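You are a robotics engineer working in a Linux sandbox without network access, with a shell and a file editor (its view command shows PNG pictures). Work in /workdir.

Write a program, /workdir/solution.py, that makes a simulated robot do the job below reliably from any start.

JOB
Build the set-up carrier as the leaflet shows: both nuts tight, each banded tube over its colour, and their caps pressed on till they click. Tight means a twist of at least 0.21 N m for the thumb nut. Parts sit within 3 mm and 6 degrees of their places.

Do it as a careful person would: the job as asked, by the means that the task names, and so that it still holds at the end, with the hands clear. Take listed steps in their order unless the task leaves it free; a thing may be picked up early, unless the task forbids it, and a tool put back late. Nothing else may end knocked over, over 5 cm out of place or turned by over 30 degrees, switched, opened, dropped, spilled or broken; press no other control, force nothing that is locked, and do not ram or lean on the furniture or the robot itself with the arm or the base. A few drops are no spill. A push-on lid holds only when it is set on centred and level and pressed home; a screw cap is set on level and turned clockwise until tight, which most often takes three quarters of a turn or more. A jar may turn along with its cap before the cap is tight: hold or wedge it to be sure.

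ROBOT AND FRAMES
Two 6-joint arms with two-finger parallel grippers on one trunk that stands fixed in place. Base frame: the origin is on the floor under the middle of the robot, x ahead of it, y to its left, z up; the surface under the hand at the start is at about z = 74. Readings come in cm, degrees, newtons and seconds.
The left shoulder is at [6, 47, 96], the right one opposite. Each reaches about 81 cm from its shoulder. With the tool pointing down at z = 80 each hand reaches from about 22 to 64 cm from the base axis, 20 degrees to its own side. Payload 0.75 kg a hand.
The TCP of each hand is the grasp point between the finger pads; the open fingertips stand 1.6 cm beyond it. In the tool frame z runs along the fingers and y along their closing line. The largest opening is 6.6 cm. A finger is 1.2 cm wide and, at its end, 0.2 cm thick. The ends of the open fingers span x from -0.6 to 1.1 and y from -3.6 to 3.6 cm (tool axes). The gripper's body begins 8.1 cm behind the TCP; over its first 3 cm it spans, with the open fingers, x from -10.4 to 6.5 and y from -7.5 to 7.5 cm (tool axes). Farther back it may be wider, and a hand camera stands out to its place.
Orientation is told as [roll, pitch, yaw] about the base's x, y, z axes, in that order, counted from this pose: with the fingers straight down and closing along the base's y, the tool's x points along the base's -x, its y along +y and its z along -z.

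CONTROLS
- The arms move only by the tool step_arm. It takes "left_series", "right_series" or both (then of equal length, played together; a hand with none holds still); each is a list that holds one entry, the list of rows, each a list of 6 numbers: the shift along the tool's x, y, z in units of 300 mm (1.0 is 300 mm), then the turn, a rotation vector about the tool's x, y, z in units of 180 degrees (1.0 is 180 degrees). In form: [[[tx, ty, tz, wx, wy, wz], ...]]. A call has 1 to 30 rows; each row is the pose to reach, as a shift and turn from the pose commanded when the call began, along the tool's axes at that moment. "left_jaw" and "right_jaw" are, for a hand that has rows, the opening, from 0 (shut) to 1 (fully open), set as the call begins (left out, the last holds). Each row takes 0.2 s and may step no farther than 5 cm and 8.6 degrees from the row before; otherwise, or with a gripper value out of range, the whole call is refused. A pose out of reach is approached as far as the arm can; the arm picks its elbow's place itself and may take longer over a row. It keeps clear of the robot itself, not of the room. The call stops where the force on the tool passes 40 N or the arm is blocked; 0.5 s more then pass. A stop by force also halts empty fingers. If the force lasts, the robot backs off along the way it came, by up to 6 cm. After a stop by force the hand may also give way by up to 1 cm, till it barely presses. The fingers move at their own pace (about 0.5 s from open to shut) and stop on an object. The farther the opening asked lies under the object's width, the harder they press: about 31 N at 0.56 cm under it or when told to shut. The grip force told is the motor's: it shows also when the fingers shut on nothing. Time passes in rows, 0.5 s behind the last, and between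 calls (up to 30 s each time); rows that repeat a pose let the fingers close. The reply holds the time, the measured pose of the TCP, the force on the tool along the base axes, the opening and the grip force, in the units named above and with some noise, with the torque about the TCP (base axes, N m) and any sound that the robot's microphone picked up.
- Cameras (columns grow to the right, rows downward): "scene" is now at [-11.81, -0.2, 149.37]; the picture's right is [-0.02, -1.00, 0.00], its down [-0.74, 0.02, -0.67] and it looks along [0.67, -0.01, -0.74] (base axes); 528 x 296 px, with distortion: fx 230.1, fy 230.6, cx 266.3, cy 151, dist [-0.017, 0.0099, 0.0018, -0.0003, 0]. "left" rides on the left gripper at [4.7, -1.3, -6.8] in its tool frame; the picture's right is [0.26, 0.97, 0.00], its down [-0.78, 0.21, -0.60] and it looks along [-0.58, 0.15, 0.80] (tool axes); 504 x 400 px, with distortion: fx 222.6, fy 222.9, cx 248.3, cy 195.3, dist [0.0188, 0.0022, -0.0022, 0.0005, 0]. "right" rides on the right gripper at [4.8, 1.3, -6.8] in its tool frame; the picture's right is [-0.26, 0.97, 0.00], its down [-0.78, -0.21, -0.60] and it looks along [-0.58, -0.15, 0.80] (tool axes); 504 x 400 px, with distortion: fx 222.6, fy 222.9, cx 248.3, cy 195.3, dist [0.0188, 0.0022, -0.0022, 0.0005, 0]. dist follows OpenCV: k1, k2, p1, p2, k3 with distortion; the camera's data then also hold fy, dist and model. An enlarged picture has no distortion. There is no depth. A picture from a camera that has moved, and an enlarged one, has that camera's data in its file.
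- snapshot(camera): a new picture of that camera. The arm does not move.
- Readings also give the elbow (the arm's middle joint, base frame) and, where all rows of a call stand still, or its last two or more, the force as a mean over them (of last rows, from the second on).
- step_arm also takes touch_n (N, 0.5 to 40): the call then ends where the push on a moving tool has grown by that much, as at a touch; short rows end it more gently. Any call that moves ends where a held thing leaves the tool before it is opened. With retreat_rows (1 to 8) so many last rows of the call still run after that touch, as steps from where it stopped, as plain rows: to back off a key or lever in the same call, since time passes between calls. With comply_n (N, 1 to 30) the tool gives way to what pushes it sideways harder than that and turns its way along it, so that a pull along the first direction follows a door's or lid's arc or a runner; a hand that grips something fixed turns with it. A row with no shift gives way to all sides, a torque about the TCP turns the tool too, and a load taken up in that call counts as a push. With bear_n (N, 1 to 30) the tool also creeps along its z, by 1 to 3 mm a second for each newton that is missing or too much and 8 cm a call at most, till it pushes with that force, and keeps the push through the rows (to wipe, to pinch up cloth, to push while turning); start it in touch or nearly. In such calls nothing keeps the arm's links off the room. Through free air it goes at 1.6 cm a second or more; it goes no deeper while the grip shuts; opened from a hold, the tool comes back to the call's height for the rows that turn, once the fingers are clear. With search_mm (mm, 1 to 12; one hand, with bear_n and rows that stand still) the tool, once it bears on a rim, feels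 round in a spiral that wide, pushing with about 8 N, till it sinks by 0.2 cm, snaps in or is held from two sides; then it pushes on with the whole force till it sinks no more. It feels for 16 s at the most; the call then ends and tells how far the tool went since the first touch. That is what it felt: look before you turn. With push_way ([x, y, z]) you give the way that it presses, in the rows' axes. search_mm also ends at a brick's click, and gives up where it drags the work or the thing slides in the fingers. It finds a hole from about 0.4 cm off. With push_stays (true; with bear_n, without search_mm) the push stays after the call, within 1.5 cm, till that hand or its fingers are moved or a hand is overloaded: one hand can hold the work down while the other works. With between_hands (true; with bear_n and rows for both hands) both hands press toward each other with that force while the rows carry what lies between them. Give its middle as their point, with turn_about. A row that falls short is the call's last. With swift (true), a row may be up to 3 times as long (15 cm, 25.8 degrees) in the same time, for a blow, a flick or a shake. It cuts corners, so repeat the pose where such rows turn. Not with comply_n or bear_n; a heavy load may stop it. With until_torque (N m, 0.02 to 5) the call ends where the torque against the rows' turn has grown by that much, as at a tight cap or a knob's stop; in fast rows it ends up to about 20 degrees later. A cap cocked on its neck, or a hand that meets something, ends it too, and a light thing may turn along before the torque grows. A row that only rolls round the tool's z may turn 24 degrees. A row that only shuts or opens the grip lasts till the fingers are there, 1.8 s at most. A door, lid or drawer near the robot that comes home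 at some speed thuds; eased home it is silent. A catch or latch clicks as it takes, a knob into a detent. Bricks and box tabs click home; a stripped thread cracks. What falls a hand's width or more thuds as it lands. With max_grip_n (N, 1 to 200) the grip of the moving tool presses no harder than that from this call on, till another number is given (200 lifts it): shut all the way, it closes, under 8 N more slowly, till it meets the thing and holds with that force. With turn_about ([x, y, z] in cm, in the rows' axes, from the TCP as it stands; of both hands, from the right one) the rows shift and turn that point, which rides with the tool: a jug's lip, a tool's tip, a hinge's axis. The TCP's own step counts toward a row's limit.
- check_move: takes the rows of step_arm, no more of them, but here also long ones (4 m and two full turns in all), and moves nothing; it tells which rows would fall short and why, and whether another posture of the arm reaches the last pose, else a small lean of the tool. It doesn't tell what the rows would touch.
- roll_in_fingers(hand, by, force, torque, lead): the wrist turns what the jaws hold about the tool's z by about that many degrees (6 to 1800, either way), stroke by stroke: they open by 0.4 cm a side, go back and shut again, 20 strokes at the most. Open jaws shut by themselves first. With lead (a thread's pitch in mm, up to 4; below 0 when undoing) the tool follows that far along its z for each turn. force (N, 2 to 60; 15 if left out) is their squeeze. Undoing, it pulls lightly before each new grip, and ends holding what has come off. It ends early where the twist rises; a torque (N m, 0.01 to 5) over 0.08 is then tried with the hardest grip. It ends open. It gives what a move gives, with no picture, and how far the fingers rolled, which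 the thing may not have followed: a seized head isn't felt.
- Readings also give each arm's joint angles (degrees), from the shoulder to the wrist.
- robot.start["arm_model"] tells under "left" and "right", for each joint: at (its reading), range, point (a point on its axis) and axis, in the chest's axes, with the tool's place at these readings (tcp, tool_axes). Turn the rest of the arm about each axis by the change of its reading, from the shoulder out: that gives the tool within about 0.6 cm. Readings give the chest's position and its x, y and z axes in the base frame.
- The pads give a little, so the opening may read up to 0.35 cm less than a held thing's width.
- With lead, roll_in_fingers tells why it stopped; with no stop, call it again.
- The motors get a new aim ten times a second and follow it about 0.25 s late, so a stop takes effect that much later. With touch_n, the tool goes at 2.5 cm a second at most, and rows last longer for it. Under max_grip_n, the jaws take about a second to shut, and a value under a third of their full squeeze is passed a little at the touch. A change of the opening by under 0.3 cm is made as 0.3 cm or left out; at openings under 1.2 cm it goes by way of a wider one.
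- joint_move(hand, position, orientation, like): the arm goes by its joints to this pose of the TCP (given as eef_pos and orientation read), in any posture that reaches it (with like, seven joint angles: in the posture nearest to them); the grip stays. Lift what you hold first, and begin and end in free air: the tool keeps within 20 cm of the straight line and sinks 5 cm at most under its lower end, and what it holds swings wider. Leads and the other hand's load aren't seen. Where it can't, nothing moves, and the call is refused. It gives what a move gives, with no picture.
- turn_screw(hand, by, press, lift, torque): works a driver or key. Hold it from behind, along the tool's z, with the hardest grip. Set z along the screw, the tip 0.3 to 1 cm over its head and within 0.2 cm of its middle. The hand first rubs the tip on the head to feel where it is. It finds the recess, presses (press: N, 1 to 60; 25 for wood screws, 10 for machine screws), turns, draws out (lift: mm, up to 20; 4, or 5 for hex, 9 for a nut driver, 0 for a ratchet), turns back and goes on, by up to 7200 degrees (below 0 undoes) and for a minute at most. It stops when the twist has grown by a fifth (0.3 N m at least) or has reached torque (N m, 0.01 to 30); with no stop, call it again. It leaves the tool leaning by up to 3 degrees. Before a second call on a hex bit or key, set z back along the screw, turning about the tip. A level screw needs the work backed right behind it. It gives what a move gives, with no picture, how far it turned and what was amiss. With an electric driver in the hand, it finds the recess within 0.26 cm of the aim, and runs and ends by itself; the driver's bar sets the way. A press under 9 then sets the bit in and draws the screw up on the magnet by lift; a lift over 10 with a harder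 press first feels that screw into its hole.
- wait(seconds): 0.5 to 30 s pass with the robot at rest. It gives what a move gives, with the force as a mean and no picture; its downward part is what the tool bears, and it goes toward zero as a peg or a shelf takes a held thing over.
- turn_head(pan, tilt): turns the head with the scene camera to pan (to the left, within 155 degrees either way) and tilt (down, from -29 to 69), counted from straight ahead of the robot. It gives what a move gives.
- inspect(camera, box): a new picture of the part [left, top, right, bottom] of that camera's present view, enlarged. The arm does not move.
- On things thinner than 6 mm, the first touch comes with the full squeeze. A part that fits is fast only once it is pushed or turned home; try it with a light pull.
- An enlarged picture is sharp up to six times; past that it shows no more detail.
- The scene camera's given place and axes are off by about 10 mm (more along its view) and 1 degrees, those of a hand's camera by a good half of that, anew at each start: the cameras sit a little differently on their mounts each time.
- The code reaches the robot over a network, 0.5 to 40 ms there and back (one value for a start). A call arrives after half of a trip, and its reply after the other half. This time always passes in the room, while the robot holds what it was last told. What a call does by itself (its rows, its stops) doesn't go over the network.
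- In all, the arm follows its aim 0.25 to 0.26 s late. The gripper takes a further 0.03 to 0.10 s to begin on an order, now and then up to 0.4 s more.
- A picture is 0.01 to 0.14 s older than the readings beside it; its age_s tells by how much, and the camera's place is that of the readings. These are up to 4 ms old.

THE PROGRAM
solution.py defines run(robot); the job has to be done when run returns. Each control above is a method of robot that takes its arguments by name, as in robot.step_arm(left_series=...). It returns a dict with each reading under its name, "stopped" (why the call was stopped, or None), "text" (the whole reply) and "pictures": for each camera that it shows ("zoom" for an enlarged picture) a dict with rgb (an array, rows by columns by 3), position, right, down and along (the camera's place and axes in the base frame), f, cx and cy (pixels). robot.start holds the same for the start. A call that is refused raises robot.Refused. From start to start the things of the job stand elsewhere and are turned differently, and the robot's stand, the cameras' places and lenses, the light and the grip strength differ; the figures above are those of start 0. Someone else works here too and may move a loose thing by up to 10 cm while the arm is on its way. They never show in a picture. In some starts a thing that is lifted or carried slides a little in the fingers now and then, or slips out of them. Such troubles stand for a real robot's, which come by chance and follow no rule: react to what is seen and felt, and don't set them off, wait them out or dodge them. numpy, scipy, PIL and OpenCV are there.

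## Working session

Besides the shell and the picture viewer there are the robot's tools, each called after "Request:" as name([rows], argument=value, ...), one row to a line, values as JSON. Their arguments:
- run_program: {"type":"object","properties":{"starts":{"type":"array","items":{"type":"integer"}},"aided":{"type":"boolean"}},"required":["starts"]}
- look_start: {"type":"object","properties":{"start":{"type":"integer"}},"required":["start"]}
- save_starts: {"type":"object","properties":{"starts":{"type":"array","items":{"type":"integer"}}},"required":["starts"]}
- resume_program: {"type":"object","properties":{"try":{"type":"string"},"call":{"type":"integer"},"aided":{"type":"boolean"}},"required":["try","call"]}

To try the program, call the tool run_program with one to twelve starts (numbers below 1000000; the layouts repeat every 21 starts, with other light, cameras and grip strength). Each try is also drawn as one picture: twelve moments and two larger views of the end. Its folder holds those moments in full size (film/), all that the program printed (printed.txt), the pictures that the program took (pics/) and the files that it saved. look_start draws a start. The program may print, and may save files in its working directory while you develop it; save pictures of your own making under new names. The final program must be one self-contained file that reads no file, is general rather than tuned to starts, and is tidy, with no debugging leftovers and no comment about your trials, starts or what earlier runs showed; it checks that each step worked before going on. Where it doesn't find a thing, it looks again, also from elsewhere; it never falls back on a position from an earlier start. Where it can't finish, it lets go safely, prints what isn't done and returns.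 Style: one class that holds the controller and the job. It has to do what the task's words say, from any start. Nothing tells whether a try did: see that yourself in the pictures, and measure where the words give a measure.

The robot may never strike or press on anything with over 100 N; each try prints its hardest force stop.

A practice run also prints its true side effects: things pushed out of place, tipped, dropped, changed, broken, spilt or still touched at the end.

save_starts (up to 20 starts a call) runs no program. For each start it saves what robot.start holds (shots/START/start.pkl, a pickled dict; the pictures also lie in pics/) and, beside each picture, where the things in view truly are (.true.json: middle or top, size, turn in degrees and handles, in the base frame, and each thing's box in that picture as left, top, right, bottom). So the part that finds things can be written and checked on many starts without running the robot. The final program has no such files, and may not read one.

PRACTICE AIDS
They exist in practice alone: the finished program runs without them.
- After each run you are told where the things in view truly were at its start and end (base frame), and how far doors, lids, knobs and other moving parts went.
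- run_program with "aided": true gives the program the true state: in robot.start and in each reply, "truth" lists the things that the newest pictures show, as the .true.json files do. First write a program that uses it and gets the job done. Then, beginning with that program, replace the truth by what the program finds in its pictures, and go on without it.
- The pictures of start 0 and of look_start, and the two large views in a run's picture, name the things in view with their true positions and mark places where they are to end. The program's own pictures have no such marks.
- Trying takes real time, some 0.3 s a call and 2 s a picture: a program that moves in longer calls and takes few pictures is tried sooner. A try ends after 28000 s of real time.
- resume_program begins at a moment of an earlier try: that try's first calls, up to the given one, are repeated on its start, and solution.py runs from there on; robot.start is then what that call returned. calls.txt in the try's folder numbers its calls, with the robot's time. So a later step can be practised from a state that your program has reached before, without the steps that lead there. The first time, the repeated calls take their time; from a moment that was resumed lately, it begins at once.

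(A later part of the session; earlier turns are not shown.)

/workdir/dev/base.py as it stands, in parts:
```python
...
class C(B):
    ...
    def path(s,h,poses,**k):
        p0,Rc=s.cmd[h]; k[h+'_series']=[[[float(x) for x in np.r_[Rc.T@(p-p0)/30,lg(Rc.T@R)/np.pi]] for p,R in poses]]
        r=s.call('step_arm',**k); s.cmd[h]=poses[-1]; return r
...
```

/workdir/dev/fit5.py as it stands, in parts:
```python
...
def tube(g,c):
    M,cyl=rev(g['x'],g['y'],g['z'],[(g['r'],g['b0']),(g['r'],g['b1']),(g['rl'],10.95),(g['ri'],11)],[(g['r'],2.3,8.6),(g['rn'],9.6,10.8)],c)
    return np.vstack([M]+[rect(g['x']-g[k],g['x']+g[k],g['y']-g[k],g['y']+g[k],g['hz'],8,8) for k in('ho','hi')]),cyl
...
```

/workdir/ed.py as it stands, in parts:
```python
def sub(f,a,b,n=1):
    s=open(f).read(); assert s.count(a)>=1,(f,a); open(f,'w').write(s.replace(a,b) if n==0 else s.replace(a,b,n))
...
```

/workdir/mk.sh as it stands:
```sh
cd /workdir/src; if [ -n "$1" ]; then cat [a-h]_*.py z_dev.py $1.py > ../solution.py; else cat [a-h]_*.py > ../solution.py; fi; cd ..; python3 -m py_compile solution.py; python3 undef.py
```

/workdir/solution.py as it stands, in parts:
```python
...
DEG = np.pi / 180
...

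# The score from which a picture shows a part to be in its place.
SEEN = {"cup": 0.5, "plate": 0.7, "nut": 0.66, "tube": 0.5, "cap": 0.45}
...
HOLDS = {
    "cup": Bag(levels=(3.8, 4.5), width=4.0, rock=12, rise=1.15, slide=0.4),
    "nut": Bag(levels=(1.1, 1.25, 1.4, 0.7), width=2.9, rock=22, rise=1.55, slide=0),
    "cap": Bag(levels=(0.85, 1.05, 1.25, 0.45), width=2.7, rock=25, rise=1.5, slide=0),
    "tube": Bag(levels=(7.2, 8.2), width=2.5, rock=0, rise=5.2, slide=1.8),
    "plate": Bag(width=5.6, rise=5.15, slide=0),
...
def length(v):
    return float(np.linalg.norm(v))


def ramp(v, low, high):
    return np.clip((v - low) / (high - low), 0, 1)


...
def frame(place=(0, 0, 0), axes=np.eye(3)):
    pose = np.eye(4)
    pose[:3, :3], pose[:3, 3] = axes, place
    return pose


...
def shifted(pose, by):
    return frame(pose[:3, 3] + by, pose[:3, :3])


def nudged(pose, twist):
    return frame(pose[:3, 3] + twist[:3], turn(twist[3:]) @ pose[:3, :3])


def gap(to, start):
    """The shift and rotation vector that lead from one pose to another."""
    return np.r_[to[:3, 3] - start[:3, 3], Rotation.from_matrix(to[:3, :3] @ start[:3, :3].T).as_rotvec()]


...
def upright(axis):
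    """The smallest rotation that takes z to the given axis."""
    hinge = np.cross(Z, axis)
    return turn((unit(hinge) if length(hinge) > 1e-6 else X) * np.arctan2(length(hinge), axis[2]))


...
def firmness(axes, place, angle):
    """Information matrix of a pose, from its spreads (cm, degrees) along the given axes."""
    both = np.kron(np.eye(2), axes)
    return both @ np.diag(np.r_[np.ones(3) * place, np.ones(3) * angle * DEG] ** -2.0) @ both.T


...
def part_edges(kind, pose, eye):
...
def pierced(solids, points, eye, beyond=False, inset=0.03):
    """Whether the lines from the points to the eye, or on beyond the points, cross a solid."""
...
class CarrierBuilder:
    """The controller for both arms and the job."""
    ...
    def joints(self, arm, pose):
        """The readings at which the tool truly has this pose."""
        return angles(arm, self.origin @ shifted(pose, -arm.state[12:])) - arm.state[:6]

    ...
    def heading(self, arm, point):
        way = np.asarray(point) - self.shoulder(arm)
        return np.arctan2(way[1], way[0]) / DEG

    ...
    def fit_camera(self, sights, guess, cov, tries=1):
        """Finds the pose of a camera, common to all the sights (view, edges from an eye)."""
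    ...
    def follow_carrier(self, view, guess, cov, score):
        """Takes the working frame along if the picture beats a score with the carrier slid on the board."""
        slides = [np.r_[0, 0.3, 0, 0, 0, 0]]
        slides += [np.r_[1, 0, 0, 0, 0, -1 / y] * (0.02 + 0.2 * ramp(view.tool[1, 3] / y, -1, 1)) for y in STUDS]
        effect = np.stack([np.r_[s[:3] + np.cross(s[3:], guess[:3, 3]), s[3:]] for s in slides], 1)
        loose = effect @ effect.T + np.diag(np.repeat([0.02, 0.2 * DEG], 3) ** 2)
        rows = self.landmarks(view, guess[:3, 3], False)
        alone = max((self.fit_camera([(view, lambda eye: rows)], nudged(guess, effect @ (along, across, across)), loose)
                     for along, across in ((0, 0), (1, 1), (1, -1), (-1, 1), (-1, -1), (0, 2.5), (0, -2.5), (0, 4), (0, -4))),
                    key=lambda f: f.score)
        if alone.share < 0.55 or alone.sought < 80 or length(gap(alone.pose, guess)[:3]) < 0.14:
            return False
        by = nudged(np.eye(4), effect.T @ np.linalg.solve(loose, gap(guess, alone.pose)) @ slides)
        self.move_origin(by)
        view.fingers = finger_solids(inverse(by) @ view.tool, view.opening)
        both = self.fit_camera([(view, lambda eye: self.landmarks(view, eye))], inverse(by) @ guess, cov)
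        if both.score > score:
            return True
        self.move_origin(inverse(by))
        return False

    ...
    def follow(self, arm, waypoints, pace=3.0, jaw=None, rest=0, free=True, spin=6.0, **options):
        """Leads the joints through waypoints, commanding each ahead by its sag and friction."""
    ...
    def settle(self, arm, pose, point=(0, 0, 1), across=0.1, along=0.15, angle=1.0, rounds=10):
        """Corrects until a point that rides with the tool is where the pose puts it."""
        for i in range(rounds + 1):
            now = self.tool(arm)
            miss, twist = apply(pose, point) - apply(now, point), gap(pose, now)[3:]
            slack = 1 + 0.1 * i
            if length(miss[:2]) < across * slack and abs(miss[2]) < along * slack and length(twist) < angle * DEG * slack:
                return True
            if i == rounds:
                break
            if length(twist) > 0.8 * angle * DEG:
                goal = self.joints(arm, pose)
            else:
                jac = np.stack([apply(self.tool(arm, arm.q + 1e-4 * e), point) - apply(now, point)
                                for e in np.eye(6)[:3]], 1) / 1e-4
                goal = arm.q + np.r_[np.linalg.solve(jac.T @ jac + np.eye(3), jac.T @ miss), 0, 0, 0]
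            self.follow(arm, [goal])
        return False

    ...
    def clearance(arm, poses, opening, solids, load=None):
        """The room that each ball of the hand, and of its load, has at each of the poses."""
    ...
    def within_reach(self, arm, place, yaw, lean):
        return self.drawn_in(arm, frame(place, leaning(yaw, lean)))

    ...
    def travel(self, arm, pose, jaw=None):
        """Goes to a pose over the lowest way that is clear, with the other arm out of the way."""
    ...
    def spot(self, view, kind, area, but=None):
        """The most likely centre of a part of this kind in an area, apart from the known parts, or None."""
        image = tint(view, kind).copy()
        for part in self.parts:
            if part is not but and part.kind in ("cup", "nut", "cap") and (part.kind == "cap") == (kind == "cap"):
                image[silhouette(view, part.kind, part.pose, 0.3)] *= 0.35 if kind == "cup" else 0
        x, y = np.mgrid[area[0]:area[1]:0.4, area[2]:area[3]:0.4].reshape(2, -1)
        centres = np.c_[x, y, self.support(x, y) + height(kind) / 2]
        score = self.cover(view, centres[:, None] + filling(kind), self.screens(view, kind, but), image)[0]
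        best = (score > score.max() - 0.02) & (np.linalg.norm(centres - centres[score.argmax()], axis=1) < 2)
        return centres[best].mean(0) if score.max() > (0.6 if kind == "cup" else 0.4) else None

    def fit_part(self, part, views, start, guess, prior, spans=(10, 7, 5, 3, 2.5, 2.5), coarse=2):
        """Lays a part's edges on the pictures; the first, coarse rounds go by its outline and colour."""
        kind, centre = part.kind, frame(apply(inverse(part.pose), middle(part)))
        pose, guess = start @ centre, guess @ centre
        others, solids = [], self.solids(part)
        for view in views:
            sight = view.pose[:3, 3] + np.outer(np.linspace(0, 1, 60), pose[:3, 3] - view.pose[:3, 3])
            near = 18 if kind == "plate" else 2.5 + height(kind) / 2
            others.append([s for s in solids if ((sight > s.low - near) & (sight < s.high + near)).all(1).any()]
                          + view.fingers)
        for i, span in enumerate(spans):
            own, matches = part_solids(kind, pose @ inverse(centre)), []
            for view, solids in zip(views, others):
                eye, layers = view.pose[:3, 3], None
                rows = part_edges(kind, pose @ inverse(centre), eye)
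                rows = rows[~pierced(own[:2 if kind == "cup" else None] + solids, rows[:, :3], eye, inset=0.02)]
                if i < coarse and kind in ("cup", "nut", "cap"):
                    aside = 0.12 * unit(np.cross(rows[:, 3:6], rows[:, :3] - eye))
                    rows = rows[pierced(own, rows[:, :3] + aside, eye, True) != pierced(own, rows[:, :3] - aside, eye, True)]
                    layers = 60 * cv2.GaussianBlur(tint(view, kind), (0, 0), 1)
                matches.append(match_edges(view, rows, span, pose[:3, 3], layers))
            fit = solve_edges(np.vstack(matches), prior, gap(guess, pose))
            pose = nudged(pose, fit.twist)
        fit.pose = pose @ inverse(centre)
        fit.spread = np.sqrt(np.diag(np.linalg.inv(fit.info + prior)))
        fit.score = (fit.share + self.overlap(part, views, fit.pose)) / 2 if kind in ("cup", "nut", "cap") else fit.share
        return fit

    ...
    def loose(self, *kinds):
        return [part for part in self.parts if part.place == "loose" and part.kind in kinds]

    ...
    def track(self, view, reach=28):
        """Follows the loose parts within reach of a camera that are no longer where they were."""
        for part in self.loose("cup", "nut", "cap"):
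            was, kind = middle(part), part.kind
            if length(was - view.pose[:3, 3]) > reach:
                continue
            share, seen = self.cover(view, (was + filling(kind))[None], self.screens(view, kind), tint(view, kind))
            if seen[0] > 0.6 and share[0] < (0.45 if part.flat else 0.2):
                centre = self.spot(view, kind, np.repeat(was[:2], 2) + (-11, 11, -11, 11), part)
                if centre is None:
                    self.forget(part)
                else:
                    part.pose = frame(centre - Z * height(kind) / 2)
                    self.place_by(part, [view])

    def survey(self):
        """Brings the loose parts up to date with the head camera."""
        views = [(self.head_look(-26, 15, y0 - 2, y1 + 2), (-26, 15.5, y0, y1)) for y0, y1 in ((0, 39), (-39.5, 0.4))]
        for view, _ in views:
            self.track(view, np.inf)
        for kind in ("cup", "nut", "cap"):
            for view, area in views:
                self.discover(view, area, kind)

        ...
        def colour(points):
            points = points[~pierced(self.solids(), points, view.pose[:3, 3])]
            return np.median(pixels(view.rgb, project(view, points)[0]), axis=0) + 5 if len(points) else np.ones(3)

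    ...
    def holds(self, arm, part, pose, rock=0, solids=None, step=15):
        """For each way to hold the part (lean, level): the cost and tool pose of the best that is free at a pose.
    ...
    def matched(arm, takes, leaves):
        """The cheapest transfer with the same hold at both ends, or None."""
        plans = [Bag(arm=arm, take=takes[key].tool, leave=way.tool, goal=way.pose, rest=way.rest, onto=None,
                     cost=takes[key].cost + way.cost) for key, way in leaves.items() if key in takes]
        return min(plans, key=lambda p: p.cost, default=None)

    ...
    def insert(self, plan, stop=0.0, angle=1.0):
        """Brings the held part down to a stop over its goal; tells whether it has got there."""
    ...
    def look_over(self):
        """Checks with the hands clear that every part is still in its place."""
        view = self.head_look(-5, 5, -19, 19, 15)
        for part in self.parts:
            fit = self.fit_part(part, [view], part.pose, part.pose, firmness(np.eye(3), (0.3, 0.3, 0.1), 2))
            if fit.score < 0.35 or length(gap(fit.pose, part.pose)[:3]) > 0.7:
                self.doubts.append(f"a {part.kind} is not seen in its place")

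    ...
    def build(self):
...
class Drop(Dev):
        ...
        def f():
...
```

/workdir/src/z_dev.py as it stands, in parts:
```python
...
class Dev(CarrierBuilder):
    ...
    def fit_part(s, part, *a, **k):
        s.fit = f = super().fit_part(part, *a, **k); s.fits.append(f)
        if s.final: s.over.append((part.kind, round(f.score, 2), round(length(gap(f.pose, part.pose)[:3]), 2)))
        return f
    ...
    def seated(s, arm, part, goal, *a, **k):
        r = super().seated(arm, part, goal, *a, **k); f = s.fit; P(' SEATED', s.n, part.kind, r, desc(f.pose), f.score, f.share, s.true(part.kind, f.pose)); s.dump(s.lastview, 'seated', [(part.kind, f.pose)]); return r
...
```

```bash
cd /workdir && cat src/d_grasp.py; cat src/z_dev.py
```

```text
    # ---- Planning how a part gets to its place

    def holds(self, arm, part, pose, rock=0, solids=None, step=15):
        """For each way to hold the part (lean, level): the cost and tool pose of the best that is free at a pose.
        With rock, the part may be tilted by that much, so that the tool leans less."""
        spec, heading = HOLDS[part.kind], self.heading(arm, pose[:3, 3])
        radius, rest = SHAPES[part.kind].drums[0][0], upright(pose[:3, 2])
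        ways = []
        for lean in LEANS:
            eased = np.clip(np.clip(lean, -20, 34), lean - rock, lean + rock)
            for swing in range(-165, 181, step) if abs(abs(eased) - tilt(pose)) < 60 else ():
                axes = rest @ leaning(heading + swing, eased)
                axis = axes @ leaning(0, lean)[2]
                foot = pose[:3, 3] + Z * radius * abs(np.sin((lean - eased) * DEG))
                for rank, level in enumerate(spec.levels if axes[2, 2] < -0.5 else ()):
                    tool = frame(foot + level * axis - axes @ PAD, axes)
                    stretch = self.stretch(arm, tool)
                    if 22 < stretch < REACH - 0.4 and self.stretch(arm, shifted(tool, Z * spec.rise)) < REACH - 0.1:
                        cost = (0.8 * rank + ramp(stretch, 56.5, 59.6) ** 2 + abs(swing) / 70 + abs(lean - eased) / 10
                                + 5 * (1 + axes[2, 2]) + 2 * abs(axes[2, 1]) + 2 * max(axes[2, 0], 0))
                        ways.append(Bag(key=(lean, level), tool=tool, cost=cost, pose=frame(foot, upright(axis)), rest=pose))
        best = {}
        if ways:
            room = self.clearance(arm, [w.tool for w in ways], spec.width + 1.1, solids or self.solids(part))
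            for way, least, crowding in zip(ways, room.min(1), np.exp(-np.maximum(room, 0) / 0.4).sum(1)):
                way.cost += 0.2 * crowding + (least < 0.1) * (TIGHT + 10 - 60 * least) + 100 * (least < -0.2)
                way.cost += 2 * self.shuns(way.tool)
            for way in sorted(ways, key=lambda w: w.cost):
                if way.cost < 100 and way.key not in best and self.reaches(arm, way.tool):
                    best[way.key] = way
            if step > 5 and not solids and all(way.cost > TIGHT for way in best.values()):
                return self.holds(arm, part, pose, rock, step=5)
        return best

    @staticmethod
    def matched(arm, takes, leaves):
        """The cheapest transfer with the same hold at both ends, or None."""
        plans = [Bag(arm=arm, take=takes[key].tool, leave=way.tool, goal=way.pose, rest=way.rest, onto=None,
                     cost=takes[key].cost + way.cost) for key, way in leaves.items() if key in takes]
        return min(plans, key=lambda p: p.cost, default=None)

    def free_seats(self):
        """The cups and holders that have no tube in them."""
        seats = [(0, y, TUBE_SEAT) for y in PINS] + [apply(self.board, (x, y, 0)) for x, y in HOLDERS]
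        return [frame(seat) for seat in seats
                if all(tube.place == "lost" or length(tube.pose[:3, 3] - seat) > 2.5 for tube in self.tubes)]

    def stations(self, part, arms):
        """Places on the board, within the reach of these arms, where a part can be set down to be taken anew."""
        radius = max(max(SHAPES[part.kind].drums)[0], height(part.kind) / 2 - 0.25)
        x, y = np.mgrid[BOARD[0] + radius + 0.85:BOARD[1] - radius - 1:0.5, -30:31].reshape(2, -1)
        points = np.c_[x, y, np.full_like(x, 1.4)]
        room = distance(self.solids(part)[1:], points, 9.0) - radius
        far = np.max([np.linalg.norm((points - self.shoulder(arm))[:, :2], axis=1) for arm in arms], 0)
        cost = (np.maximum(far, 54) / 4 - 1.5 * np.minimum(room, 3) + 100 * (room < 0.8)
                + 0.03 * np.linalg.norm(points - part.pose[:3, 3], axis=1))
        places = []
        while cost.min() < 100 and len(places) < 3:
            places.append(frame(points[cost.argmin()] * (1, 1, 0)))
            cost[np.linalg.norm(points - points[cost.argmin()], axis=1) < 5] = 200
        return places

    def shut_in(self, part):
        """Whether what is built before a loose part's turn will keep the hands from it."""
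        later = [("cup", (0, y, BED)) for y in PINS] + [("plate", PLATE_REST if part.kind == "cup" else Z * PLATE_SEAT)]
        later += [("tube", (0, y, TUBE_SEAT) if part.kind == "cap" else (*xy, 0)) for y, xy in zip(PINS, HOLDERS)]
        solids = self.fixed_solids() + [s for kind, place in later for s in part_solids(kind, frame(place))]
        pose = frame(middle(part) * (1, 1, 0))
        ways = [way for arm in self.arms for way in self.holds(arm, part, pose, solids=solids).values()]
        return len({way.key[0] for way in ways if way.cost < TIGHT}) < 2

    def plan(self, part, goal):
        """The next transfer that brings a part nearer to its goal: straight there, or to a station."""
        takes = {arm.name: self.holds(arm, part, part.pose) for arm in self.arms}
        leaves = {arm.name: self.holds(arm, part, goal) for arm in self.arms}
        plans = []
        for arm in self.arms:
            direct = self.matched(arm, takes[arm.name], leaves[arm.name])
            if direct:
                direct.final = True
                plans.append(direct)
        least = min((way.cost for ways in leaves.values() for way in ways.values()), default=0)
        for first in self.arms:
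            start = min((way.cost for way in takes[first.name].values()), default=None)
            for second in self.arms:
                if start is None or not leaves[second.name] or any(p.cost < start + least + 4.5 for p in plans):
                    continue
                for station in self.free_seats() if part.kind == "tube" else self.stations(part, (first, second)):
                    there = self.matched(first, takes[first.name], self.holds(first, part, station, HOLDS[part.kind].rock))
                    onward = there and self.matched(second, self.holds(second, part, station), leaves[second.name])
                    if onward:
                        there.final, there.cost = False, there.cost + onward.cost + 3
                        plans.append(there)
                        if part.kind != "tube" and there.cost < start + TIGHT:
                            break
        if tilt(part.pose) > 45 and all(p.cost > TIGHT for p in plans):
            plans += [plan for arm in self.arms for plan in self.turnings(arm, part, takes[arm.name])]
        return min(plans, key=lambda p: p.cost, default=None)

    def turnings(self, arm, part, takes):
        """Transfers that lay an upset part on its side in such a way that it can be stood up from there."""
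        for station in self.stations(part, [arm]) if takes else ():
            standing = self.holds(arm, part, station, HOLDS[part.kind].rock)
            centre = apply(station, Z * max(SHAPES[part.kind].drums)[0])
            for swing in (0, 45, -45, 80, -80):
                axis = -turn(Z * (self.heading(arm, centre) + swing) * DEG) @ X
                lying = self.holds(arm, part, frame(centre - axis * height(part.kind) / 2, upright(axis)))
                there, onward = self.matched(arm, takes, lying), self.matched(arm, lying, standing)
                if there and onward:
                    there.final, there.cost = False, there.cost + onward.cost + 10
                    yield there

    # ---- Taking and leaving parts

    def vantage(self, arm, tool, back=7.0, opening=6.6):
        """A free pose from which the hand's camera looks at what the tool would grip."""
        ways = (unit(0.3 * Z - tool[:3, 2]), unit(1.5 * Z - tool[:3, 2]), Z)
        poses = [self.drawn_in(arm, shifted(tool, way * (back + more))) for more in (0, 2, 4, 7) for way in ways]
        free = self.clearance(arm, poses, opening, self.solids()).min(1) > 0.6
        free &= ~pierced(self.body(), (poses @ arm.mount)[:, :3, 3], apply(tool, PAD) - 2.5 * X)
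        return poses[free.argmax() if free.any() else -1]

    def side_views(self, arm, point):
        """Two pictures of a point, from its left and its right."""
        views = []
        for swing in (50, -50):
            axes = leaning(self.heading(arm, point) + swing, 12)
            self.travel(arm, self.vantage(arm, frame(point, axes)), 6.6)
            views.append(self.look(arm))
        return views

    def approach(self, part, goal):
        """Brings a hand over a loose part and measures it. Gives the plan for it, or None."""
        for _ in range(4):
            plan, was = self.plan(part, goal), middle(part)
            arm = plan.arm if plan else min(self.arms, key=lambda a: length(self.shoulder(a) - was))
            take = plan.take if plan else frame(was, leaning(self.heading(arm, was), 20))
            self.travel(arm, self.vantage(arm, take), 6.6)
            views = [self.look(arm)]
            self.track(views[0])
            if length(middle(part) - was) > 2.5:
                continue
            if part.place != "loose":
                seen = part.place != "lost" and self.confirm(part, views)
            else:
                seen = (self.place_by(part, views) and part.flat
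                        or self.place_by(part, views + self.side_views(arm, middle(part))))
            if not seen:
                self.shunned.append(take)
                self.forget(part)
                return None
            plan = self.plan(part, goal)
            if not plan or plan.arm is arm:
                return plan
        return None

    def take(self, part, plan):
        """Grips a part as planned and lifts it clear; tells whether the hand has it."""
        arm, spec = plan.arm, HOLDS[part.kind]
        up = unit(Z - plan.take[:3, 1] * plan.take[2, 1])
        top = max(solid.high[2] for solid in part_solids(part.kind, part.pose))
        rise = up * (top + 1.6 - apply(plan.take, PAD)[2]) / up[2]
        self.travel(arm, shifted(plan.take, rise), spec.width + 1.2)
        if part.place == "loose":
            view, was = self.look(arm), part.pose
            prior = firmness(np.eye(3), (0.3, 0.3, 0.003), 0.03) if part.flat else firmness(np.eye(3), 0.06, 2)
            fit = self.fit_part(part, [view], was, was, prior)
            if fit.score < 0.5 or length(gap(fit.pose, was)[:3]) > 0.7:
                self.shunned.append(plan.take)
                self.track(view)
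                return False
            part.pose, plan.take = fit.pose, shifted(plan.take, gap(fit.pose, was)[:3])
        self.settle(arm, shifted(plan.take, rise), PAD, 0.2, 0.6, 2, 3)
        self.glide(arm, shifted(plan.take, 0.15 * up), 0.8)
        self.settle(arm, plan.take, PAD, 0.12, 0.1, 2, 4)
        self.set_jaw(arm, 0, 5)
        if abs(arm.opening - spec.width + 0.1) > 0.55:
            self.shunned.append(plan.take)
            self.let_go(arm, spec.width + 1.2, rise)
            return False
        grip = inverse(self.tool(arm)) @ part.pose
        grip = frame(grip[:3, 3] * (1, 0, 1), upright(unit(grip[:3, 2] * (1, 0, 1))))
        return self.lift(plan, part, grip, 2 if part.place == "loose" else 4.2 if part.pose[2, 3] < 1 else 6.2)

    def lift(self, plan, part, grip, by):
        """Raises a gripped part by so much, going on if it slides; tells whether the hand still has it."""
        arm, level = plan.arm, middle(part)[2] + by
        arm.source = Bag(arm=arm, leave=plan.take, goal=part.pose, rest=part.pose, onto=None)
        arm.held, arm.grip, part.place = part, grip, "held"
        for _ in range(3):
            self.glide(arm, shifted(self.tool(arm), Z * max(level - middle(part)[2], 1.5)), 0.8)
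            if not self.holding(arm) or self.check_grip(arm) and middle(part)[2] > level - 0.9:
                break
        return self.holding(arm)

    def holding(self, arm):
        """Whether the fingers still have the part; if not, it is given up as lost."""
        if arm.held and arm.opening < min(HOLDS[arm.held.kind].width - 1, 3):
            self.forget(arm.held)
            arm.held = None
        return arm.held is not None

    def check_grip(self, arm):
        """Measures how the part sits in the fingers; gives the picture if it shows the part there."""
        if not self.holding(arm):
            return None
        part, view = arm.held, self.look(arm)
        guess, axes = view.tool @ arm.grip, view.tool[:3, :3]
        long = part.kind in ("tube", "plate")
        fit = self.fit_part(part, [view], guess, guess, firmness(axes, (0.15, 0.05, 0.15), (1, 3 if long else 1.2, 1)))
        if fit.score < 0.68 or length(gap(fit.pose, guess)[:3]) > 0.2:
            pad = view.tool @ frame(PAD)
            slides = np.arange(0, 3.6, 0.7) if part.kind == "tube" else (-0.3, 0, 0.4, 0.8)
            swings = (0, 5, -5, 11, -11) if long else (0, 15, -15)
            starts = [shifted(pad @ frame(axes=turn(Y * swing * DEG)) @ inverse(pad) @ guess, -Z * slide)
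                      for slide in slides for swing in swings]
            fits = [self.fit_part(part, [view], s, s, firmness(axes, (0.4, 0.05, 0.4), (2, 10, 2))) for s in starts]
            fit = max([fit] + fits, key=lambda f: f.score + 0.06 * (f is fit))
        if fit.score < 0.45:
            return None
        part.pose, arm.grip = fit.pose, inverse(view.tool) @ fit.pose
        return view

    def tool_for(self, plan, rise=0.0, offset=np.zeros(6)):
        """The tool's pose that brings the held part over its goal. A round part may turn about its axis,
        and its tilt in the fingers is made up for as far as the arm reaches."""
        arm, like, goal = plan.arm, plan.leave[:3, :3], shifted(nudged(plan.goal, offset), Z * rise)
        if arm.held.kind == "plate":
            return goal @ inverse(arm.grip)
        carried = like @ arm.grip[:3, :3]

        def righted(share, foot):
            axes = carried @ upright(unit(Z + share * (goal[:3, 2] @ carried - Z))) @ arm.grip[:3, :3].T
            return frame(foot - axes @ arm.grip[:3, 3], axes)

        over = plan.goal[:3, 3] + Z * HOLDS[arm.held.kind].rise
        least, most = (self.stretch(arm, righted(share, over)) for share in (0, 1))
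        limit = max(least, REACH - 0.2)
        return righted(1 if most <= limit else (limit - least) / (most - least), goal[:3, 3])

    def align(self, plan, rise, angle=1.0):
        """Carries the held part to just over its goal and lines it up; tells whether it is there."""
        arm, miss = plan.arm, None
        self.travel(arm, self.drawn_in(arm, self.tool_for(plan, rise + 1.2 + HOLDS[arm.held.kind].slide)))
        for _ in range(4):
            view = self.check_grip(arm)
            if not view:
                return False
            if plan.onto and self.confirm(plan.onto, [view]):
                plan.goal = plan.onto.pose @ frame(Z * (CAP_SEAT - TUBE_SEAT))
            if miss is not None and length(gap(plan.goal, arm.held.pose)[:3] - miss) < 0.12:
                break
            self.settle(arm, self.tool_for(plan, rise), arm.grip[:3, 3], 0.12, 0.25, angle, 5)
            if self.holding(arm):
                miss = gap(plan.goal, arm.held.pose)[:3]
        return self.holding(arm)

    def lower(self, plan, stop=0.0, patience=6):
        """Feels the held part down to its goal; where it catches, lifts it a little and tries again.
        Tells how far over the goal it has stopped."""
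        arm, offset, stuck, steps = plan.arm, np.zeros(6), 0, 0
        lowest = above = arm.held.pose[2, 3] - plan.goal[2, 3]
        while stuck < patience and above > stop + (0.3 if stuck else 0.15):
            aside = 0.1 * (stuck > 2) * np.r_[unit(self.random.randn(2)), 0, 0, 0, 0]
            aim = max(above - (0.6 if steps < 3 else 1.0), stop - 0.1) - 0.04 * stuck
            for rise in ([above + 0.25 + 0.07 * stuck, aim] if stuck else [aim]):
                self.glide(arm, self.tool_for(plan, rise, offset + aside), 0.5, free=False)
                if not self.holding(arm):
                    return above
            miss = gap(plan.goal, arm.held.pose) + aside
            offset[:2] = np.clip(offset[:2] + 0.4 * miss[:2], -0.6, 0.6)
            offset[5] = np.clip(offset[5] + 0.4 * miss[5], -DEG, DEG) * (arm.held.kind == "plate")
            above = -miss[2]
            stuck, lowest, steps = (0, above, steps + 1) if above < lowest - 0.2 else (stuck + 1, lowest, steps)
        return above

    def insert(self, plan, stop=0.0, angle=1.0):
        """Brings the held part down to a stop over its goal; tells whether it has got there."""
        arm = plan.arm
        rise = min(HOLDS[arm.held.kind].rise, plan.goal[2, 3] + 2.7)
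        for _ in range(4):
            if self.holding(arm) and self.align(plan, rise, angle) and self.lower(plan, stop) < stop + 0.4:
                if self.check_grip(arm):
                    miss = gap(arm.held.pose, plan.goal)
                    if miss[2] < stop + 0.45 and length(miss[:2]) < 1:
                        return True
        return False

    def let_go(self, arm, opening, away):
        self.set_jaw(arm, opening)
        if arm.held:
            arm.held.place, arm.held.flat, arm.held = "loose", False, None
        self.glide(arm, shifted(self.tool(arm), away), 0.8)

    def seated(self, arm, part, goal):
        """Looks, from up to three places, whether a part that has been let go sits at its goal.
        A tube has some play in its cup, and its cap sways with it."""
        over = goal[:3, 3] * (1, 1, 0) + Z * (max(solid.high[2] for solid in part_solids(part.kind, goal)) + 1.5)
        play = 0.9 if part.kind in ("tube", "cap") else 0.3
        for tool in [self.tool(arm)] + [frame(over, leaning(self.heading(arm, over) + swing, 8)) for swing in (0, 35)]:
            self.travel(arm, self.vantage(arm, tool, 3), 6.6)
            fit = self.fit_part(part, [self.look(arm)], goal, goal, firmness(np.eye(3), (0.3, 0.3, 0.15), 3))
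            miss = gap(fit.pose, goal)
            part.pose = fit.pose
            if fit.score > SEEN[part.kind] and length(miss[:2]) < play and abs(miss[2]) < 0.3 and tilt(fit.pose) < 6:
                self.forget(part)
                part.place, part.pose = "set", fit.pose if part.kind == "cap" else goal
                self.parts.append(part)
                return True
        return False

import pickle, time, traceback
np.set_printoptions(suppress=True, linewidth=220, precision=2)
_f = open('out.txt', 'w'); LOG = open('log.pks', 'wb')
def P(*a): print(*[round(float(x), 2) if isinstance(x, (float, np.floating)) else x for x in a], file=_f, flush=True)
def dots(im, view, rows, col, sc):
    uv, ok = project(view, rows[:, :3])
    for u in uv[ok]: cv2.circle(im, tuple(np.round(((u + .5) * sc - .5) * 8).astype(int)), 6, col, -1, cv2.LINE_AA, 3)
def desc(pose): return f"{pose[:3,3].round(2)} ax{(pose[:2,2]/DEG).round(1)} t{tilt(pose):.0f}"
class Dev(CarrierBuilder):
    over = []
    n = 0; log = []; t0 = time.time()
    def call(s, control, **k):
        r = super().call(control, **k); s.n += 1
        s.log.append((control, k, r)); LOG.write(pickle.dumps((s.n, control, k, r))); LOG.flush()
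        if r.get('truth'): s.truth = r['truth']
        if 'left_eef_pos' in r:
            ex = [l for l in r['text'].split('\n') if not l.startswith(('left_', 'right_', 'chest', 'head pan', 't:', 'left joints allow', 'right joints allow', 'stops so far'))]
            if ex or r['stopped']: P('   #', s.n, control, r['stopped'], '|', ' | '.join(l for l in ex if l != r['stopped']))
        return r
    def dump(s, view, tag, extra=(), marks=True):
        sc = 1.5; im = cv2.resize(np.clip(view.rgb, 0, 255).astype(np.uint8), None, fx=sc, fy=sc, interpolation=cv2.INTER_CUBIC); eye = view.pose[:3, 3]
        if marks: dots(im, view, s.landmarks(view, eye)[::2], (255, 0, 255), sc)
        for kind, pose in extra:
            rows = part_edges(kind, pose, eye); dots(im, view, rows[~pierced(part_solids(kind, pose) + view.fingers, rows[:, :3], eye)], (0, 255, 255), sc)
        cv2.imwrite(f'o{getattr(view,"n",s.n):04d}_{tag}.jpg', im[..., ::-1])
    def fit_part(s, part, *a, **k):
        s.fit = f = super().fit_part(part, *a, **k); s.fits.append(f)
        if s.final: s.over.append((part.kind, round(f.score, 2), round(length(gap(f.pose, part.pose)[:3]), 2)))
        return f
    final = False; fits = []
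    def look_over(s):
        s.final = True; super().look_over()
    def snap(s, arm):
        v = super().snap(arm); v.n = s.n; return v
    def look(s, arm, view=None, tries=1):
        s.slid = []; st = arm.state.copy(); s.c0 = arm.cov[12, 12]; v = super().look(arm, view, tries); g = gap(v.tool, s.tool(arm, v.q, st))
        if v.fit.share < 0.45 or length(g[:3]) > 0.25 or len(s.slid) == 1: P('  look', *s.slid[:len(s.slid) == 1], v.n, arm.name[0], f'{v.fit.share:.2f}/{v.fit.sought:.0f}', v.tool[:3, 3].round(1), 'd', g[:3], g[3:] / DEG)
        s.lastview = v
        if v.fit.share < 0.45: s.dump(v, 'look')
        return v
    c0 = 9
    def learn(s, arm, *a):
        if arm.cov[12, 12] > s.c0 + 0.05: s.slid = ['JOLT']
        s.c0 = 9; super().learn(arm, *a)
    def follow_carrier(s, *a):
        r = super().follow_carrier(*a)
        if r: P('  SLID', s.n, *[np.round(x, 2) for x in s.slid], [apply(inverse(s.board), (0, y, 0))[:2] for y in STUDS], [(t['centre'], t['yaw']) for t in getattr(s, 'truth', []) if t['name'] == 'set-up carrier'])
        return r
    def take_plate(s, plan):
        was = s.plate.pose; r = super().take_plate(plan); P('  take_plate', s.n, r, s.fit.share, gap(s.fit.pose, was) / np.repeat([1, DEG], 3)); return r
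    def find_plate(s):
        try: super().find_plate()
        finally: P('  FIND plate', s.n, desc(s.plate.pose), s.true('plate', s.plate.pose))
    def find_tube(s, tube):
        try: super().find_tube(tube)
        finally: P('  FIND tube', s.n, tube.place, desc(tube.pose), s.true('tube', tube.pose))
    def push_home(s, *a):
        P('  PUSH HOME', s.n); return super().push_home(*a)
    def head_look(s, *a, **k):
        v = super().head_look(*a, **k); v.n = s.n; P('  head', s.n, v.fit.share); s.dump(v, 'head'); return v
    def fit_loose(s, part, views):
        f = super().fit_loose(part, views); P('  loose', part.kind, len(views), desc(f.pose), 'flat' if tilt(f.pose)<.2 else 'TILTED', f.score, f.share, s.true(part.kind, f.pose))
        for v in views: s.dump(v, f'{part.kind}{len(s.parts)}', [(part.kind, f.pose)], False)
        return f
    def check_grip(s, arm):
        part = arm.held; g0 = arm.grip; del s.fits[:]; r = super().check_grip(arm)
        if arm.held:
            arm.fit = ([f for f in s.fits if f.pose is part.pose] + [max(s.fits, key=lambda f: f.score)])[0]
            g = gap(arm.grip, g0); P('  grip', s.n, bool(r), arm.fit.score, arm.fit.share, 'o', arm.opening, 'in', arm.grip[:3, 3], 'd', g[:3], (arm.grip[:3, 2] - g0[:3, 2]) / DEG, 'sp', arm.fit.spread[:3], desc(part.pose), s.true(part.kind, part.pose)); s.dump(s.lastview, 'grip', [(part.kind, part.pose)])
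        else: P('  grip LOST', s.n, arm.opening)
        return r
    def plan(s, part, goal):
        t = time.process_time(); p = super().plan(part, goal)
        def yl(T): return f"yaw{np.arctan2(-T[0,1],T[1,1])/DEG:.0f} lean{np.arcsin(-T[2,0])/DEG:.0f} roll{np.arcsin(T[2,1])/DEG:.0f} z{apply(T,PAD)[2]:.2f} st{s.stretch(p.arm,T):.1f}"
        P(' plan', part.kind, desc(part.pose), '->', *((p.arm.name, yl(p.take), '|', yl(p.leave), p.goal[:3, 3], p.final, p.cost) if p else (None,)), time.process_time() - t)
        return p
    def lower(s, plan, *a, **k):
        s.trace = []; r = super().lower(plan, *a, **k); P('  lower', ' '.join('(%.2f %.2f %.2f|%.0f)' % (*(p[:3, 3] - plan.goal[:3, 3]), f) for p, f in s.trace)); s.show(plan.arm, '   end'); return r
    trace = []
    def glide(s, arm, *a, **k):
        r = super().glide(arm, *a, **k)
        if arm.held: s.trace.append((arm.held.pose, arm.force[2]))
        return r
    def seated(s, arm, part, goal, *a, **k):
        r = super().seated(arm, part, goal, *a, **k); f = s.fit; P(' SEATED', s.n, part.kind, r, desc(f.pose), f.score, f.share, s.true(part.kind, f.pose)); s.dump(s.lastview, 'seated', [(part.kind, f.pose)]); return r
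    def confirm(s, tube, views):
        r = super().confirm(tube, views); P('  confirm', s.n, r, s.fit.share, desc(s.fit.pose), 'top', apply(tube.pose, Z * 11), s.true('tube', s.fit.pose)); s.dump(views[-1], 'tube', [('tube', s.fit.pose)]); return r
    pressing = None
    def press(s, arm, point, *a, **k):
        s.pressing = (point, apply(s.tool(arm), point), []); r = super().press(arm, point, *a, **k); P('  press', s.n, r, ' '.join(s.pressing[2])); s.pressing = None; return r
    def play(s, arm, *a, **k):
        r = super().play(arm, *a, **k)
        if s.pressing: s.pressing[2].append('(%.2f %.2f %.2f|%.0f)' % (*(apply(s.tool(arm), s.pressing[0]) - s.pressing[1]), arm.force[2]))
        return r
    def stroke(s, arm, poses, torque):
        n = len(s.log); r = super().stroke(arm, poses, torque); t = [l[2] for l in s.log[n:] if 'until_torque' in l[1]]
        P('  stroke', s.n, len(s.log) - n, r, apply(poses[0], PAD)[2] - 4.27, *([t[0][arm.name + k] for k in ('_wrist_torque', '_wrist_force', '_opening')] if t else ())); return r
    def stroke_plan(s, nut, goal):
        a, p = super().stroke_plan(nut, goal); P(' strokes', a.name, len(p), 180 - tilt(p[0]), [round(np.arctan2(-T[0,1],T[1,1])/DEG) for T in (p[0], p[-1])]); return a, p
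    def save(s, **extra):
        pickle.dump(({k: v for k, v in s.__dict__.items() if k not in ('robot', 'lastview', 'failures')}, extra), open(f'state{s.n}.pkl', 'wb')); P('SAVED', s.n)
    def true(s, kind, pose):
        T = getattr(s, 'truth', None)
        if not T: return ''
        if not hasattr(s, 'org'):
            s.org = np.r_[np.round(((s.origin[:2, 3] - s.left.state[12:14]) - 4) / 5) * 5 + 4, 74.9]
        m = middle(Bag(kind=kind, pose=inverse(s.board) @ pose)); c = [t for t in T if t['name'].endswith(kind)]
        if not c: return ''
        t = min(c, key=lambda t: length(t['centre'] - s.org - m)); return f"ERR {m - (t['centre'] - s.org)} true t{t['tilt']}"
    def settle(s, arm, pose, point=(0, 0, 1), *a, **k):
        n = s.n; m0 = apply(s.tool(arm), point) - apply(pose, point); r = super().settle(arm, pose, point, *a, **k)
        if not r or s.n - n > 4: P('  settle', s.n, r, s.n - n, m0, '->', apply(s.tool(arm), point) - apply(pose, point), gap(s.tool(arm), pose)[3:] / DEG)
        return r
    def show(s, arm, tag=''):
        P(tag, s.n, 't', s.reading['t'], s.tool(arm)[:3, 3], 'F', arm.force, s.reading[arm.name + '_wrist_torque'], 'o', arm.opening, s.reading[arm.name + '_grasp_force'], desc(arm.held.pose) if arm.held else '')
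def run(robot):
    if 'RESUME' in globals():
        d = Dev.__new__(Dev); st, extra = min((pickle.load(open('/workdir/runs/' + r, 'rb')) for r in RESUME), key=lambda x: abs(x[0]['reading']['t'] - robot.start.get('t', 0)) if 't' in robot.start else min(length(np.array(x[0]['reading'][c + '_eef_pos']) - p['position']) + 0 for c, p in robot.start['pictures'].items()) % 8.2); d.__dict__.update(st); d.robot = robot; d.extra = extra; d.failures = (RuntimeError, ValueError, robot.Refused); d.__dict__.setdefault('shunned', []); d.__dict__.setdefault('doubts', [])
    else: d = Dev(robot)
    try: main(d)
    except Exception: P(traceback.format_exc()); print(traceback.format_exc()[-400:])
    finally:
        P('real', time.time() - d.t0, 'cpu', time.process_time(), 'calls', d.n)
        LOG.write(pickle.dumps((0, 'start', {}, robot.start))); LOG.flush()
```

```bash
cd /workdir && cp -r src src_ctx6 && awk 'length>120 {print FILENAME": "FNR": "length": "$0}' src/[a-e]_*.py; cat ed.py; cat undef.py; cat dev/sum.py
```

```text
src/a_head.py: 43: 122:     "cap": Bag(drums=((1.4, 0, 0.2), (1.33, 0.2, 1.28), (1.22, 1.28, 1.4)), rings=((1.12, 0, 1),), taper=None, rough=0.0),
src/b_core.py: 152: 124:         return np.vstack(rows + [part_edges("cup", p.pose, eye) for p in self.parts if (p.kind, p.place) == ("cup", "set")])
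src/b_core.py: 177: 126:                      for along, across in ((0, 0), (1, 1), (1, -1), (-1, 1), (-1, -1), (0, 2.5), (0, -2.5), (0, 4), (0, -4))),
src/b_core.py: 313: 122:             if length(miss[:2]) < across * slack and abs(miss[2]) < along * slack and length(twist) < angle * DEG * slack:
src/b_core.py: 403: 124:         legs = [[self.joints(arm, nudged(p, gap(to, p) * t)) for t in np.linspace(0, 1, int(abs(to - p)[2, 3] / 2) + 2)[1:]]
src/c_parts.py: 59: 125:                     rows = rows[pierced(own, rows[:, :3] + aside, eye, True) != pierced(own, rows[:, :3] - aside, eye, True)]
src/c_parts.py: 66: 121:         fit.score = (fit.share + self.overlap(part, views, fit.pose)) / 2 if kind in ("cup", "nut", "cap") else fit.share
src/c_parts.py: 187: 125:             banded = (ramp(np.linalg.norm(rgb / rgb.sum(2, keepdims=True) - tube.band / tube.band.sum(), axis=2), 0.16, 0.08)
src/d_grasp.py: 22: 125:                         ways.append(Bag(key=(lean, level), tool=tool, cost=cost, pose=frame(foot, upright(axis)), rest=pose))
src/d_grasp.py: 90: 123:                     there = self.matched(first, takes[first.name], self.holds(first, part, station, HOLDS[part.kind].rock))
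src/e_job.py: 70: 122:                     free = self.clearance(arm, [take] + [shifted(leave, Z * z) for z in drops], 6.6, solids).min(1) > 0.05
src/e_job.py: 101: 121:                 self.travel(self.right, self.within_reach(self.right, (-5, -6, 14), self.heading(self.right, 0 * Z), 20))
def sub(f,a,b,n=1):
    s=open(f).read(); assert s.count(a)>=1,(f,a); open(f,'w').write(s.replace(a,b) if n==0 else s.replace(a,b,n))
def method(f,name,new):
    import re
    s=open(f).read(); m=re.search(r'(    @staticmethod\n)?    def '+name+r'\(.*?(?=\n\n    (def |@|# ----)|\Z)',s,re.S); assert m,(f,name)
    t=s[:m.start()]+new.strip('\n')+s[m.end():]
    open(f,'w').write(t if t.endswith('\n') else t+'\n')
A,B,C,D,E=['/workdir/src/'+n+'.py' for n in ('a_head','b_core','c_parts','d_grasp','e_job')]; ZD='/workdir/src/z_dev.py'
import ast,builtins,sys,symtable
src=open('solution.py').read(); top=symtable.symtable(src,'s','exec')
G={s.get_name() for s in top.get_symbols() if s.is_assigned() or s.is_imported() or s.is_namespace()}|set(dir(builtins))|{'RESUME','__class__'}
used=set()
def walk(t):
    for s in t.get_symbols():
        if s.is_referenced() and s.is_global():
            used.add(s.get_name())
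            if s.get_name() not in G: print('UNDEFINED',s.get_name(),'in',t.get_name())
        elif t.get_type()=='function' and s.is_local() and not s.is_referenced() and not s.get_name().startswith(('_','.')) and s.get_name()!='self' and '-v' in sys.argv and not any(s.get_name() in c.get_identifiers() for c in t.get_children()): print('unused',s.get_name(),'in',t.get_name())
    for c in t.get_children(): walk(c)
walk(top)
tree=ast.parse(src)
for cls in [n for n in tree.body if isinstance(n,ast.ClassDef)][:1]:
    meth={f.name:f for f in cls.body if isinstance(f,ast.FunctionDef)}
    at=[n for n in ast.walk(cls) if isinstance(n,ast.Attribute) and isinstance(n.value,ast.Name) and n.value.id=='self']
    st={n.attr for n in at if isinstance(n.ctx,ast.Store)}
    for n in at:
        if n.attr not in st and n.attr not in meth: print('NO ATTR',n.attr,n.lineno)
    for n in ast.walk(cls):
        if isinstance(n,ast.Call) and isinstance(n.func,ast.Attribute) and isinstance(n.func.value,ast.Name) and n.func.value.id=='self' and n.func.attr in meth:
            f=meth[n.func.attr]; names=[a.arg for a in f.args.args if a.arg!='self']
            if any(isinstance(a,ast.Starred) for a in n.args): continue
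            given=len(n.args)+sum(k.arg in names for k in n.keywords)
            if (len(n.args)>len(names) and not f.args.vararg) or given<len(names)-len(f.args.defaults) or (not f.args.kwarg and any(k.arg and k.arg not in names for k in n.keywords)): print('ARGS',f.name,n.lineno)
    if '-v' in sys.argv:
        print('unused methods',set(meth)-{n.attr for n in at}); print('unused globals',G-set(dir(builtins))-used)
import sys,re,glob,numpy as np
for f in sorted(sum((glob.glob(f'/workdir/runs/{a}*/out.txt') for a in sys.argv[1:]),[])):
    L=open(f).read().split('\n'); print('##',f.split('/')[-2],[l for l in L if l.startswith('real')][-1:])
    low=0; ns=0
    for l in L:
        show=False
        if l.startswith('  grip'):
            m=re.search(r' d \[(.*?)\] \[(.*?)\]',l)
            show=not m or 'False' in l or np.abs(np.array(m.group(1).split(),float)).max()>0.4 or np.abs(np.array(m.group(2).split(),float)).max()>7
        elif l.startswith('  look'):
            m=re.search(r' d \[(.*?)\]',l); show='JOLT' in l or (np.abs(np.array(m.group(1).split(),float)).max()>0.4 and int(l.split()[1])>32)
        elif l.startswith('   #'): show=not any(w in l for w in('snap','torque grew'))
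        elif l.startswith('OVER'):
            o=eval(l[5:].replace('np.float64','').replace('np.float32','')); print('  over',{k:(min(x[1] for x in o if x[0]==k),max(x[2] for x in o if x[0]==k)) for k in {x[0] for x in o}})
        elif l.startswith(' SEATED'): show='False' in l
        elif l.startswith(' plan'): show='None' in l
        else: show=any(w in l for w in('FAILED','FIND','SLID','PUSH','Error','take_plate')) and not ('take_plate' in l and 'True' in l) or ('confirm' in l and 'False' in l)
        if show and ns<14: print(re.sub(r'\s+',' ',l)[:170]); ns+=1
```

```bash
cd /workdir && cat > /tmp/e1.py <<'EOF'
import sys; sys.path.insert(0,'/workdir')
from ed import *
sub(A,'''    "cap": Bag(drums=((1.4, 0, 0.2), (1.33, 0.2, 1.28), (1.22, 1.28, 1.4)), rings=((1.12, 0, 1),), taper=None, rough=0.0),
''','''    "cap": Bag(drums=((1.4, 0, 0.2), (1.33, 0.2, 1.28), (1.22, 1.28, 1.4)),
               rings=((1.12, 0, 1),), taper=None, rough=0.0),
''')
sub(B,'''        return np.vstack(rows + [part_edges("cup", p.pose, eye) for p in self.parts if (p.kind, p.place) == ("cup", "set")])
''','''        rows += [part_edges("cup", p.pose, eye) for p in self.parts if (p.kind, p.place) == ("cup", "set")]
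        return np.vstack(rows)
''')
sub(B,'''        alone = max((self.fit_camera([(view, lambda eye: rows)], nudged(guess, effect @ (along, across, across)), loose)
                     for along, across in ((0, 0), (1, 1), (1, -1), (-1, 1), (-1, -1), (0, 2.5), (0, -2.5), (0, 4), (0, -4))),
                    key=lambda f: f.score)
''','''        starts = ((0, 0), (1, 1), (1, -1), (-1, 1), (-1, -1), (0, 2.5), (0, -2.5), (0, 4), (0, -4))
        alone = max((self.fit_camera([(view, lambda eye: rows)], nudged(guess, effect @ (along, across, across)), loose)
                     for along, across in starts), key=lambda f: f.score)
''')
sub(B,'''            slack = 1 + 0.1 * i
            if length(miss[:2]) < across * slack and abs(miss[2]) < along * slack and length(twist) < angle * DEG * slack:
''','''            if max(length(miss[:2]) / across, abs(miss[2]) / along, length(twist) / (angle * DEG)) < 1 + 0.1 * i:
''')
sub(B,'''        legs = [[self.joints(arm, nudged(p, gap(to, p) * t)) for t in np.linspace(0, 1, int(abs(to - p)[2, 3] / 2) + 2)[1:]]
                if to is not p else [] for p, to in ((start, ends[0]), (ends[1], pose))]
        if not self.follow(arm, legs[0] + [b] + legs[1], jaw=jaw, rest=1):
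''','''
        def leg(first, last):
            n = 0 if first is last else int(abs(last - first)[2, 3] / 2) + 1
            return [self.joints(arm, nudged(first, gap(last, first) * (i + 1) / n)) for i in range(n)]

        if not self.follow(arm, leg(start, ends[0]) + [b] + leg(ends[1], pose), jaw=jaw, rest=1):
''')
sub(C,'''                    rows = rows[pierced(own, rows[:, :3] + aside, eye, True) != pierced(own, rows[:, :3] - aside, eye, True)]
''','''                    left, right = (pierced(own, rows[:, :3] + side * aside, eye, True) for side in (1, -1))
                    rows = rows[left != right]
''')
sub(C,'''                if i < coarse and kind in ("cup", "nut", "cap"):''','''                if i < coarse and kind in COLOURED:''')
sub(C,'''/ 2 if kind in ("cup", "nut", "cap") else fit.share''','''/ 2 if kind in COLOURED else fit.share''')
sub(C,'''part.kind in ("cup", "nut", "cap") and''','''part.kind in COLOURED and''')
sub(C,'''self.loose("cup", "nut", "cap")''','''self.loose(*COLOURED)''')
sub(C,'''for kind in ("cup", "nut", "cap"):''','''for kind in COLOURED:''')
sub(A,'''# The score from which''','''COLOURED = ("cup", "nut", "cap")  # The kinds that are sought by their colour.

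# The score from which''')
sub(A,'''}

COLOURED''','''}
COLOURED''')
sub(C,'''            banded = (ramp(np.linalg.norm(rgb / rgb.sum(2, keepdims=True) - tube.band / tube.band.sum(), axis=2), 0.16, 0.08)
                      * ramp(rgb.sum(2) / tube.band.sum(), 0.5, 0.7))
''','''            unlike = np.linalg.norm(rgb / rgb.sum(2, keepdims=True) - tube.band / tube.band.sum(), axis=2)
            banded = ramp(unlike, 0.16, 0.08) * ramp(rgb.sum(2) / tube.band.sum(), 0.5, 0.7)
''')
sub(D,'''                        ways.append(Bag(key=(lean, level), tool=tool, cost=cost, pose=frame(foot, upright(axis)), rest=pose))
''','''                        ways.append(Bag(key=(lean, level), tool=tool, cost=cost, rest=pose,
                                        pose=frame(foot, upright(axis))))
''')
sub(D,'''                    there = self.matched(first, takes[first.name], self.holds(first, part, station, HOLDS[part.kind].rock))
''','''                    stops = self.holds(first, part, station, HOLDS[part.kind].rock)
                    there = self.matched(first, takes[first.name], stops)
''')
sub(D,'''        long = part.kind in ("tube", "plate")
        fit = self.fit_part(part, [view], guess, guess, firmness(axes, (0.15, 0.05, 0.15), (1, 3 if long else 1.2, 1)))
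''','''        sway, swings = (1.2, (0, 15, -15)) if part.kind in COLOURED else (3, (0, 5, -5, 11, -11))
        fit = self.fit_part(part, [view], guess, guess, firmness(axes, (0.15, 0.05, 0.15), (1, sway, 1)))
''')
sub(D,'''            swings = (0, 5, -5, 11, -11) if long else (0, 15, -15)
''','')
sub(E,'''                    free = self.clearance(arm, [take] + [shifted(leave, Z * z) for z in drops], 6.6, solids).min(1) > 0.05
''','''                    poses = [take] + [shifted(leave, Z * z) for z in drops]
                    free = self.clearance(arm, poses, 6.6, solids).min(1) > 0.05
''')
sub(E,'''                self.travel(self.right, self.within_reach(self.right, (-5, -6, 14), self.heading(self.right, 0 * Z), 20))
                if self.seated(self.right, plate, goal):
''','''                arm = self.right
                self.travel(arm, self.within_reach(arm, (-5, -6, 14), self.heading(arm, goal[:3, 3]), 20))
                if self.seated(arm, plate, goal):
''')
sub(E,'if fit.score < 0.35 or','if fit.score < SEEN[part.kind] - 0.1 or')
open('/workdir/src/y_run.py','w').write('''

def run(robot):
    CarrierBuilder(robot).build()
''')
open('/workdir/mk.sh','w').write('cd /workdir/src; if [ -n "$1" ]; then cat [a-h]_*.py z_dev.py $1.py > ../solution.py; else cat [a-h]_*.py y_run.py > ../solution.py; fi; cd ..; python3 -m py_compile solution.py; python3 undef.py\n')
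EOF
python3 /tmp/e1.py && sh mk.sh && python3 undef.py -v; awk 'length>120 {print FILENAME": "FNR": "length": "$0}' solution.py; wc -l solution.py; tail -20 solution.py; ls runs | tail -30 | tr '\n' ' '
```

```text
unused walls in oblong
unused corners in oblong
unused radius in filling
unused opening in finger_corners
unused side in finger_corners
unused z in finger_corners
unused u0 in finger_corners
unused u1 in finger_corners
unused r in silhouette
unused span in descend
unused kind in fixed_solids
unused but in solids
unused eye in lambda
unused eye in lambda
unused back in play
unused r in load
unused level in cross
unused a in cross
unused y0 in head_look
unused y1 in head_look
unused top in head_look
unused above in likely_places
unused but in screens
unused alike in screens
unused sight in fit_part
unused near in fit_part
unused points in fit_loose
unused outward in fit_loose
unused kinds in loose
unused label in match_colours
unused rgb in match_colours
unused arm in matched
unused takes in matched
unused solids in shut_in
unused pose in shut_in
unused goal in plan
unused back in vantage
unused ways in vantage
unused swings in check_grip
unused pad in check_grip
unused over in seated
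unused pad in stroke_plan
unused methods {'build', '__init__'}
unused globals {'run', 'RESUME', '__class__'}
1823 solution.py
                self.set_jaw(arm, 6.6)
                print(f"The {arm.name} hand has let go where it is: {failure}.")

    def build(self):
        steps = self.steps()
        try:
            while steps:
                steps[0][1]()
                del steps[0]
        except self.failures as failure:
            print(f"Stopped: {failure}. Not done: {', '.join(name for name, _ in steps)}.")
            self.withdraw()
        for doubt in self.doubts:
            print(f"Not confirmed: {doubt}.")
        if not steps and not self.doubts:
            print("The carrier is built.")


def run(robot):
    CarrierBuilder(robot).build()
021_start136 021_start138 021_start139 021_start140 022_start138 022_start140 023_start127 023_start132 023_start136 023_start152 023_start156 023_start158 023_start162 023_start163 023_start164 023_start165 023_start166 023_start167 024_start168 024_start169 024_start170 024_start171 024_start172 024_start174 024_start178 024_start180 024_start184 024_start186 024_start187 024_start188 
```

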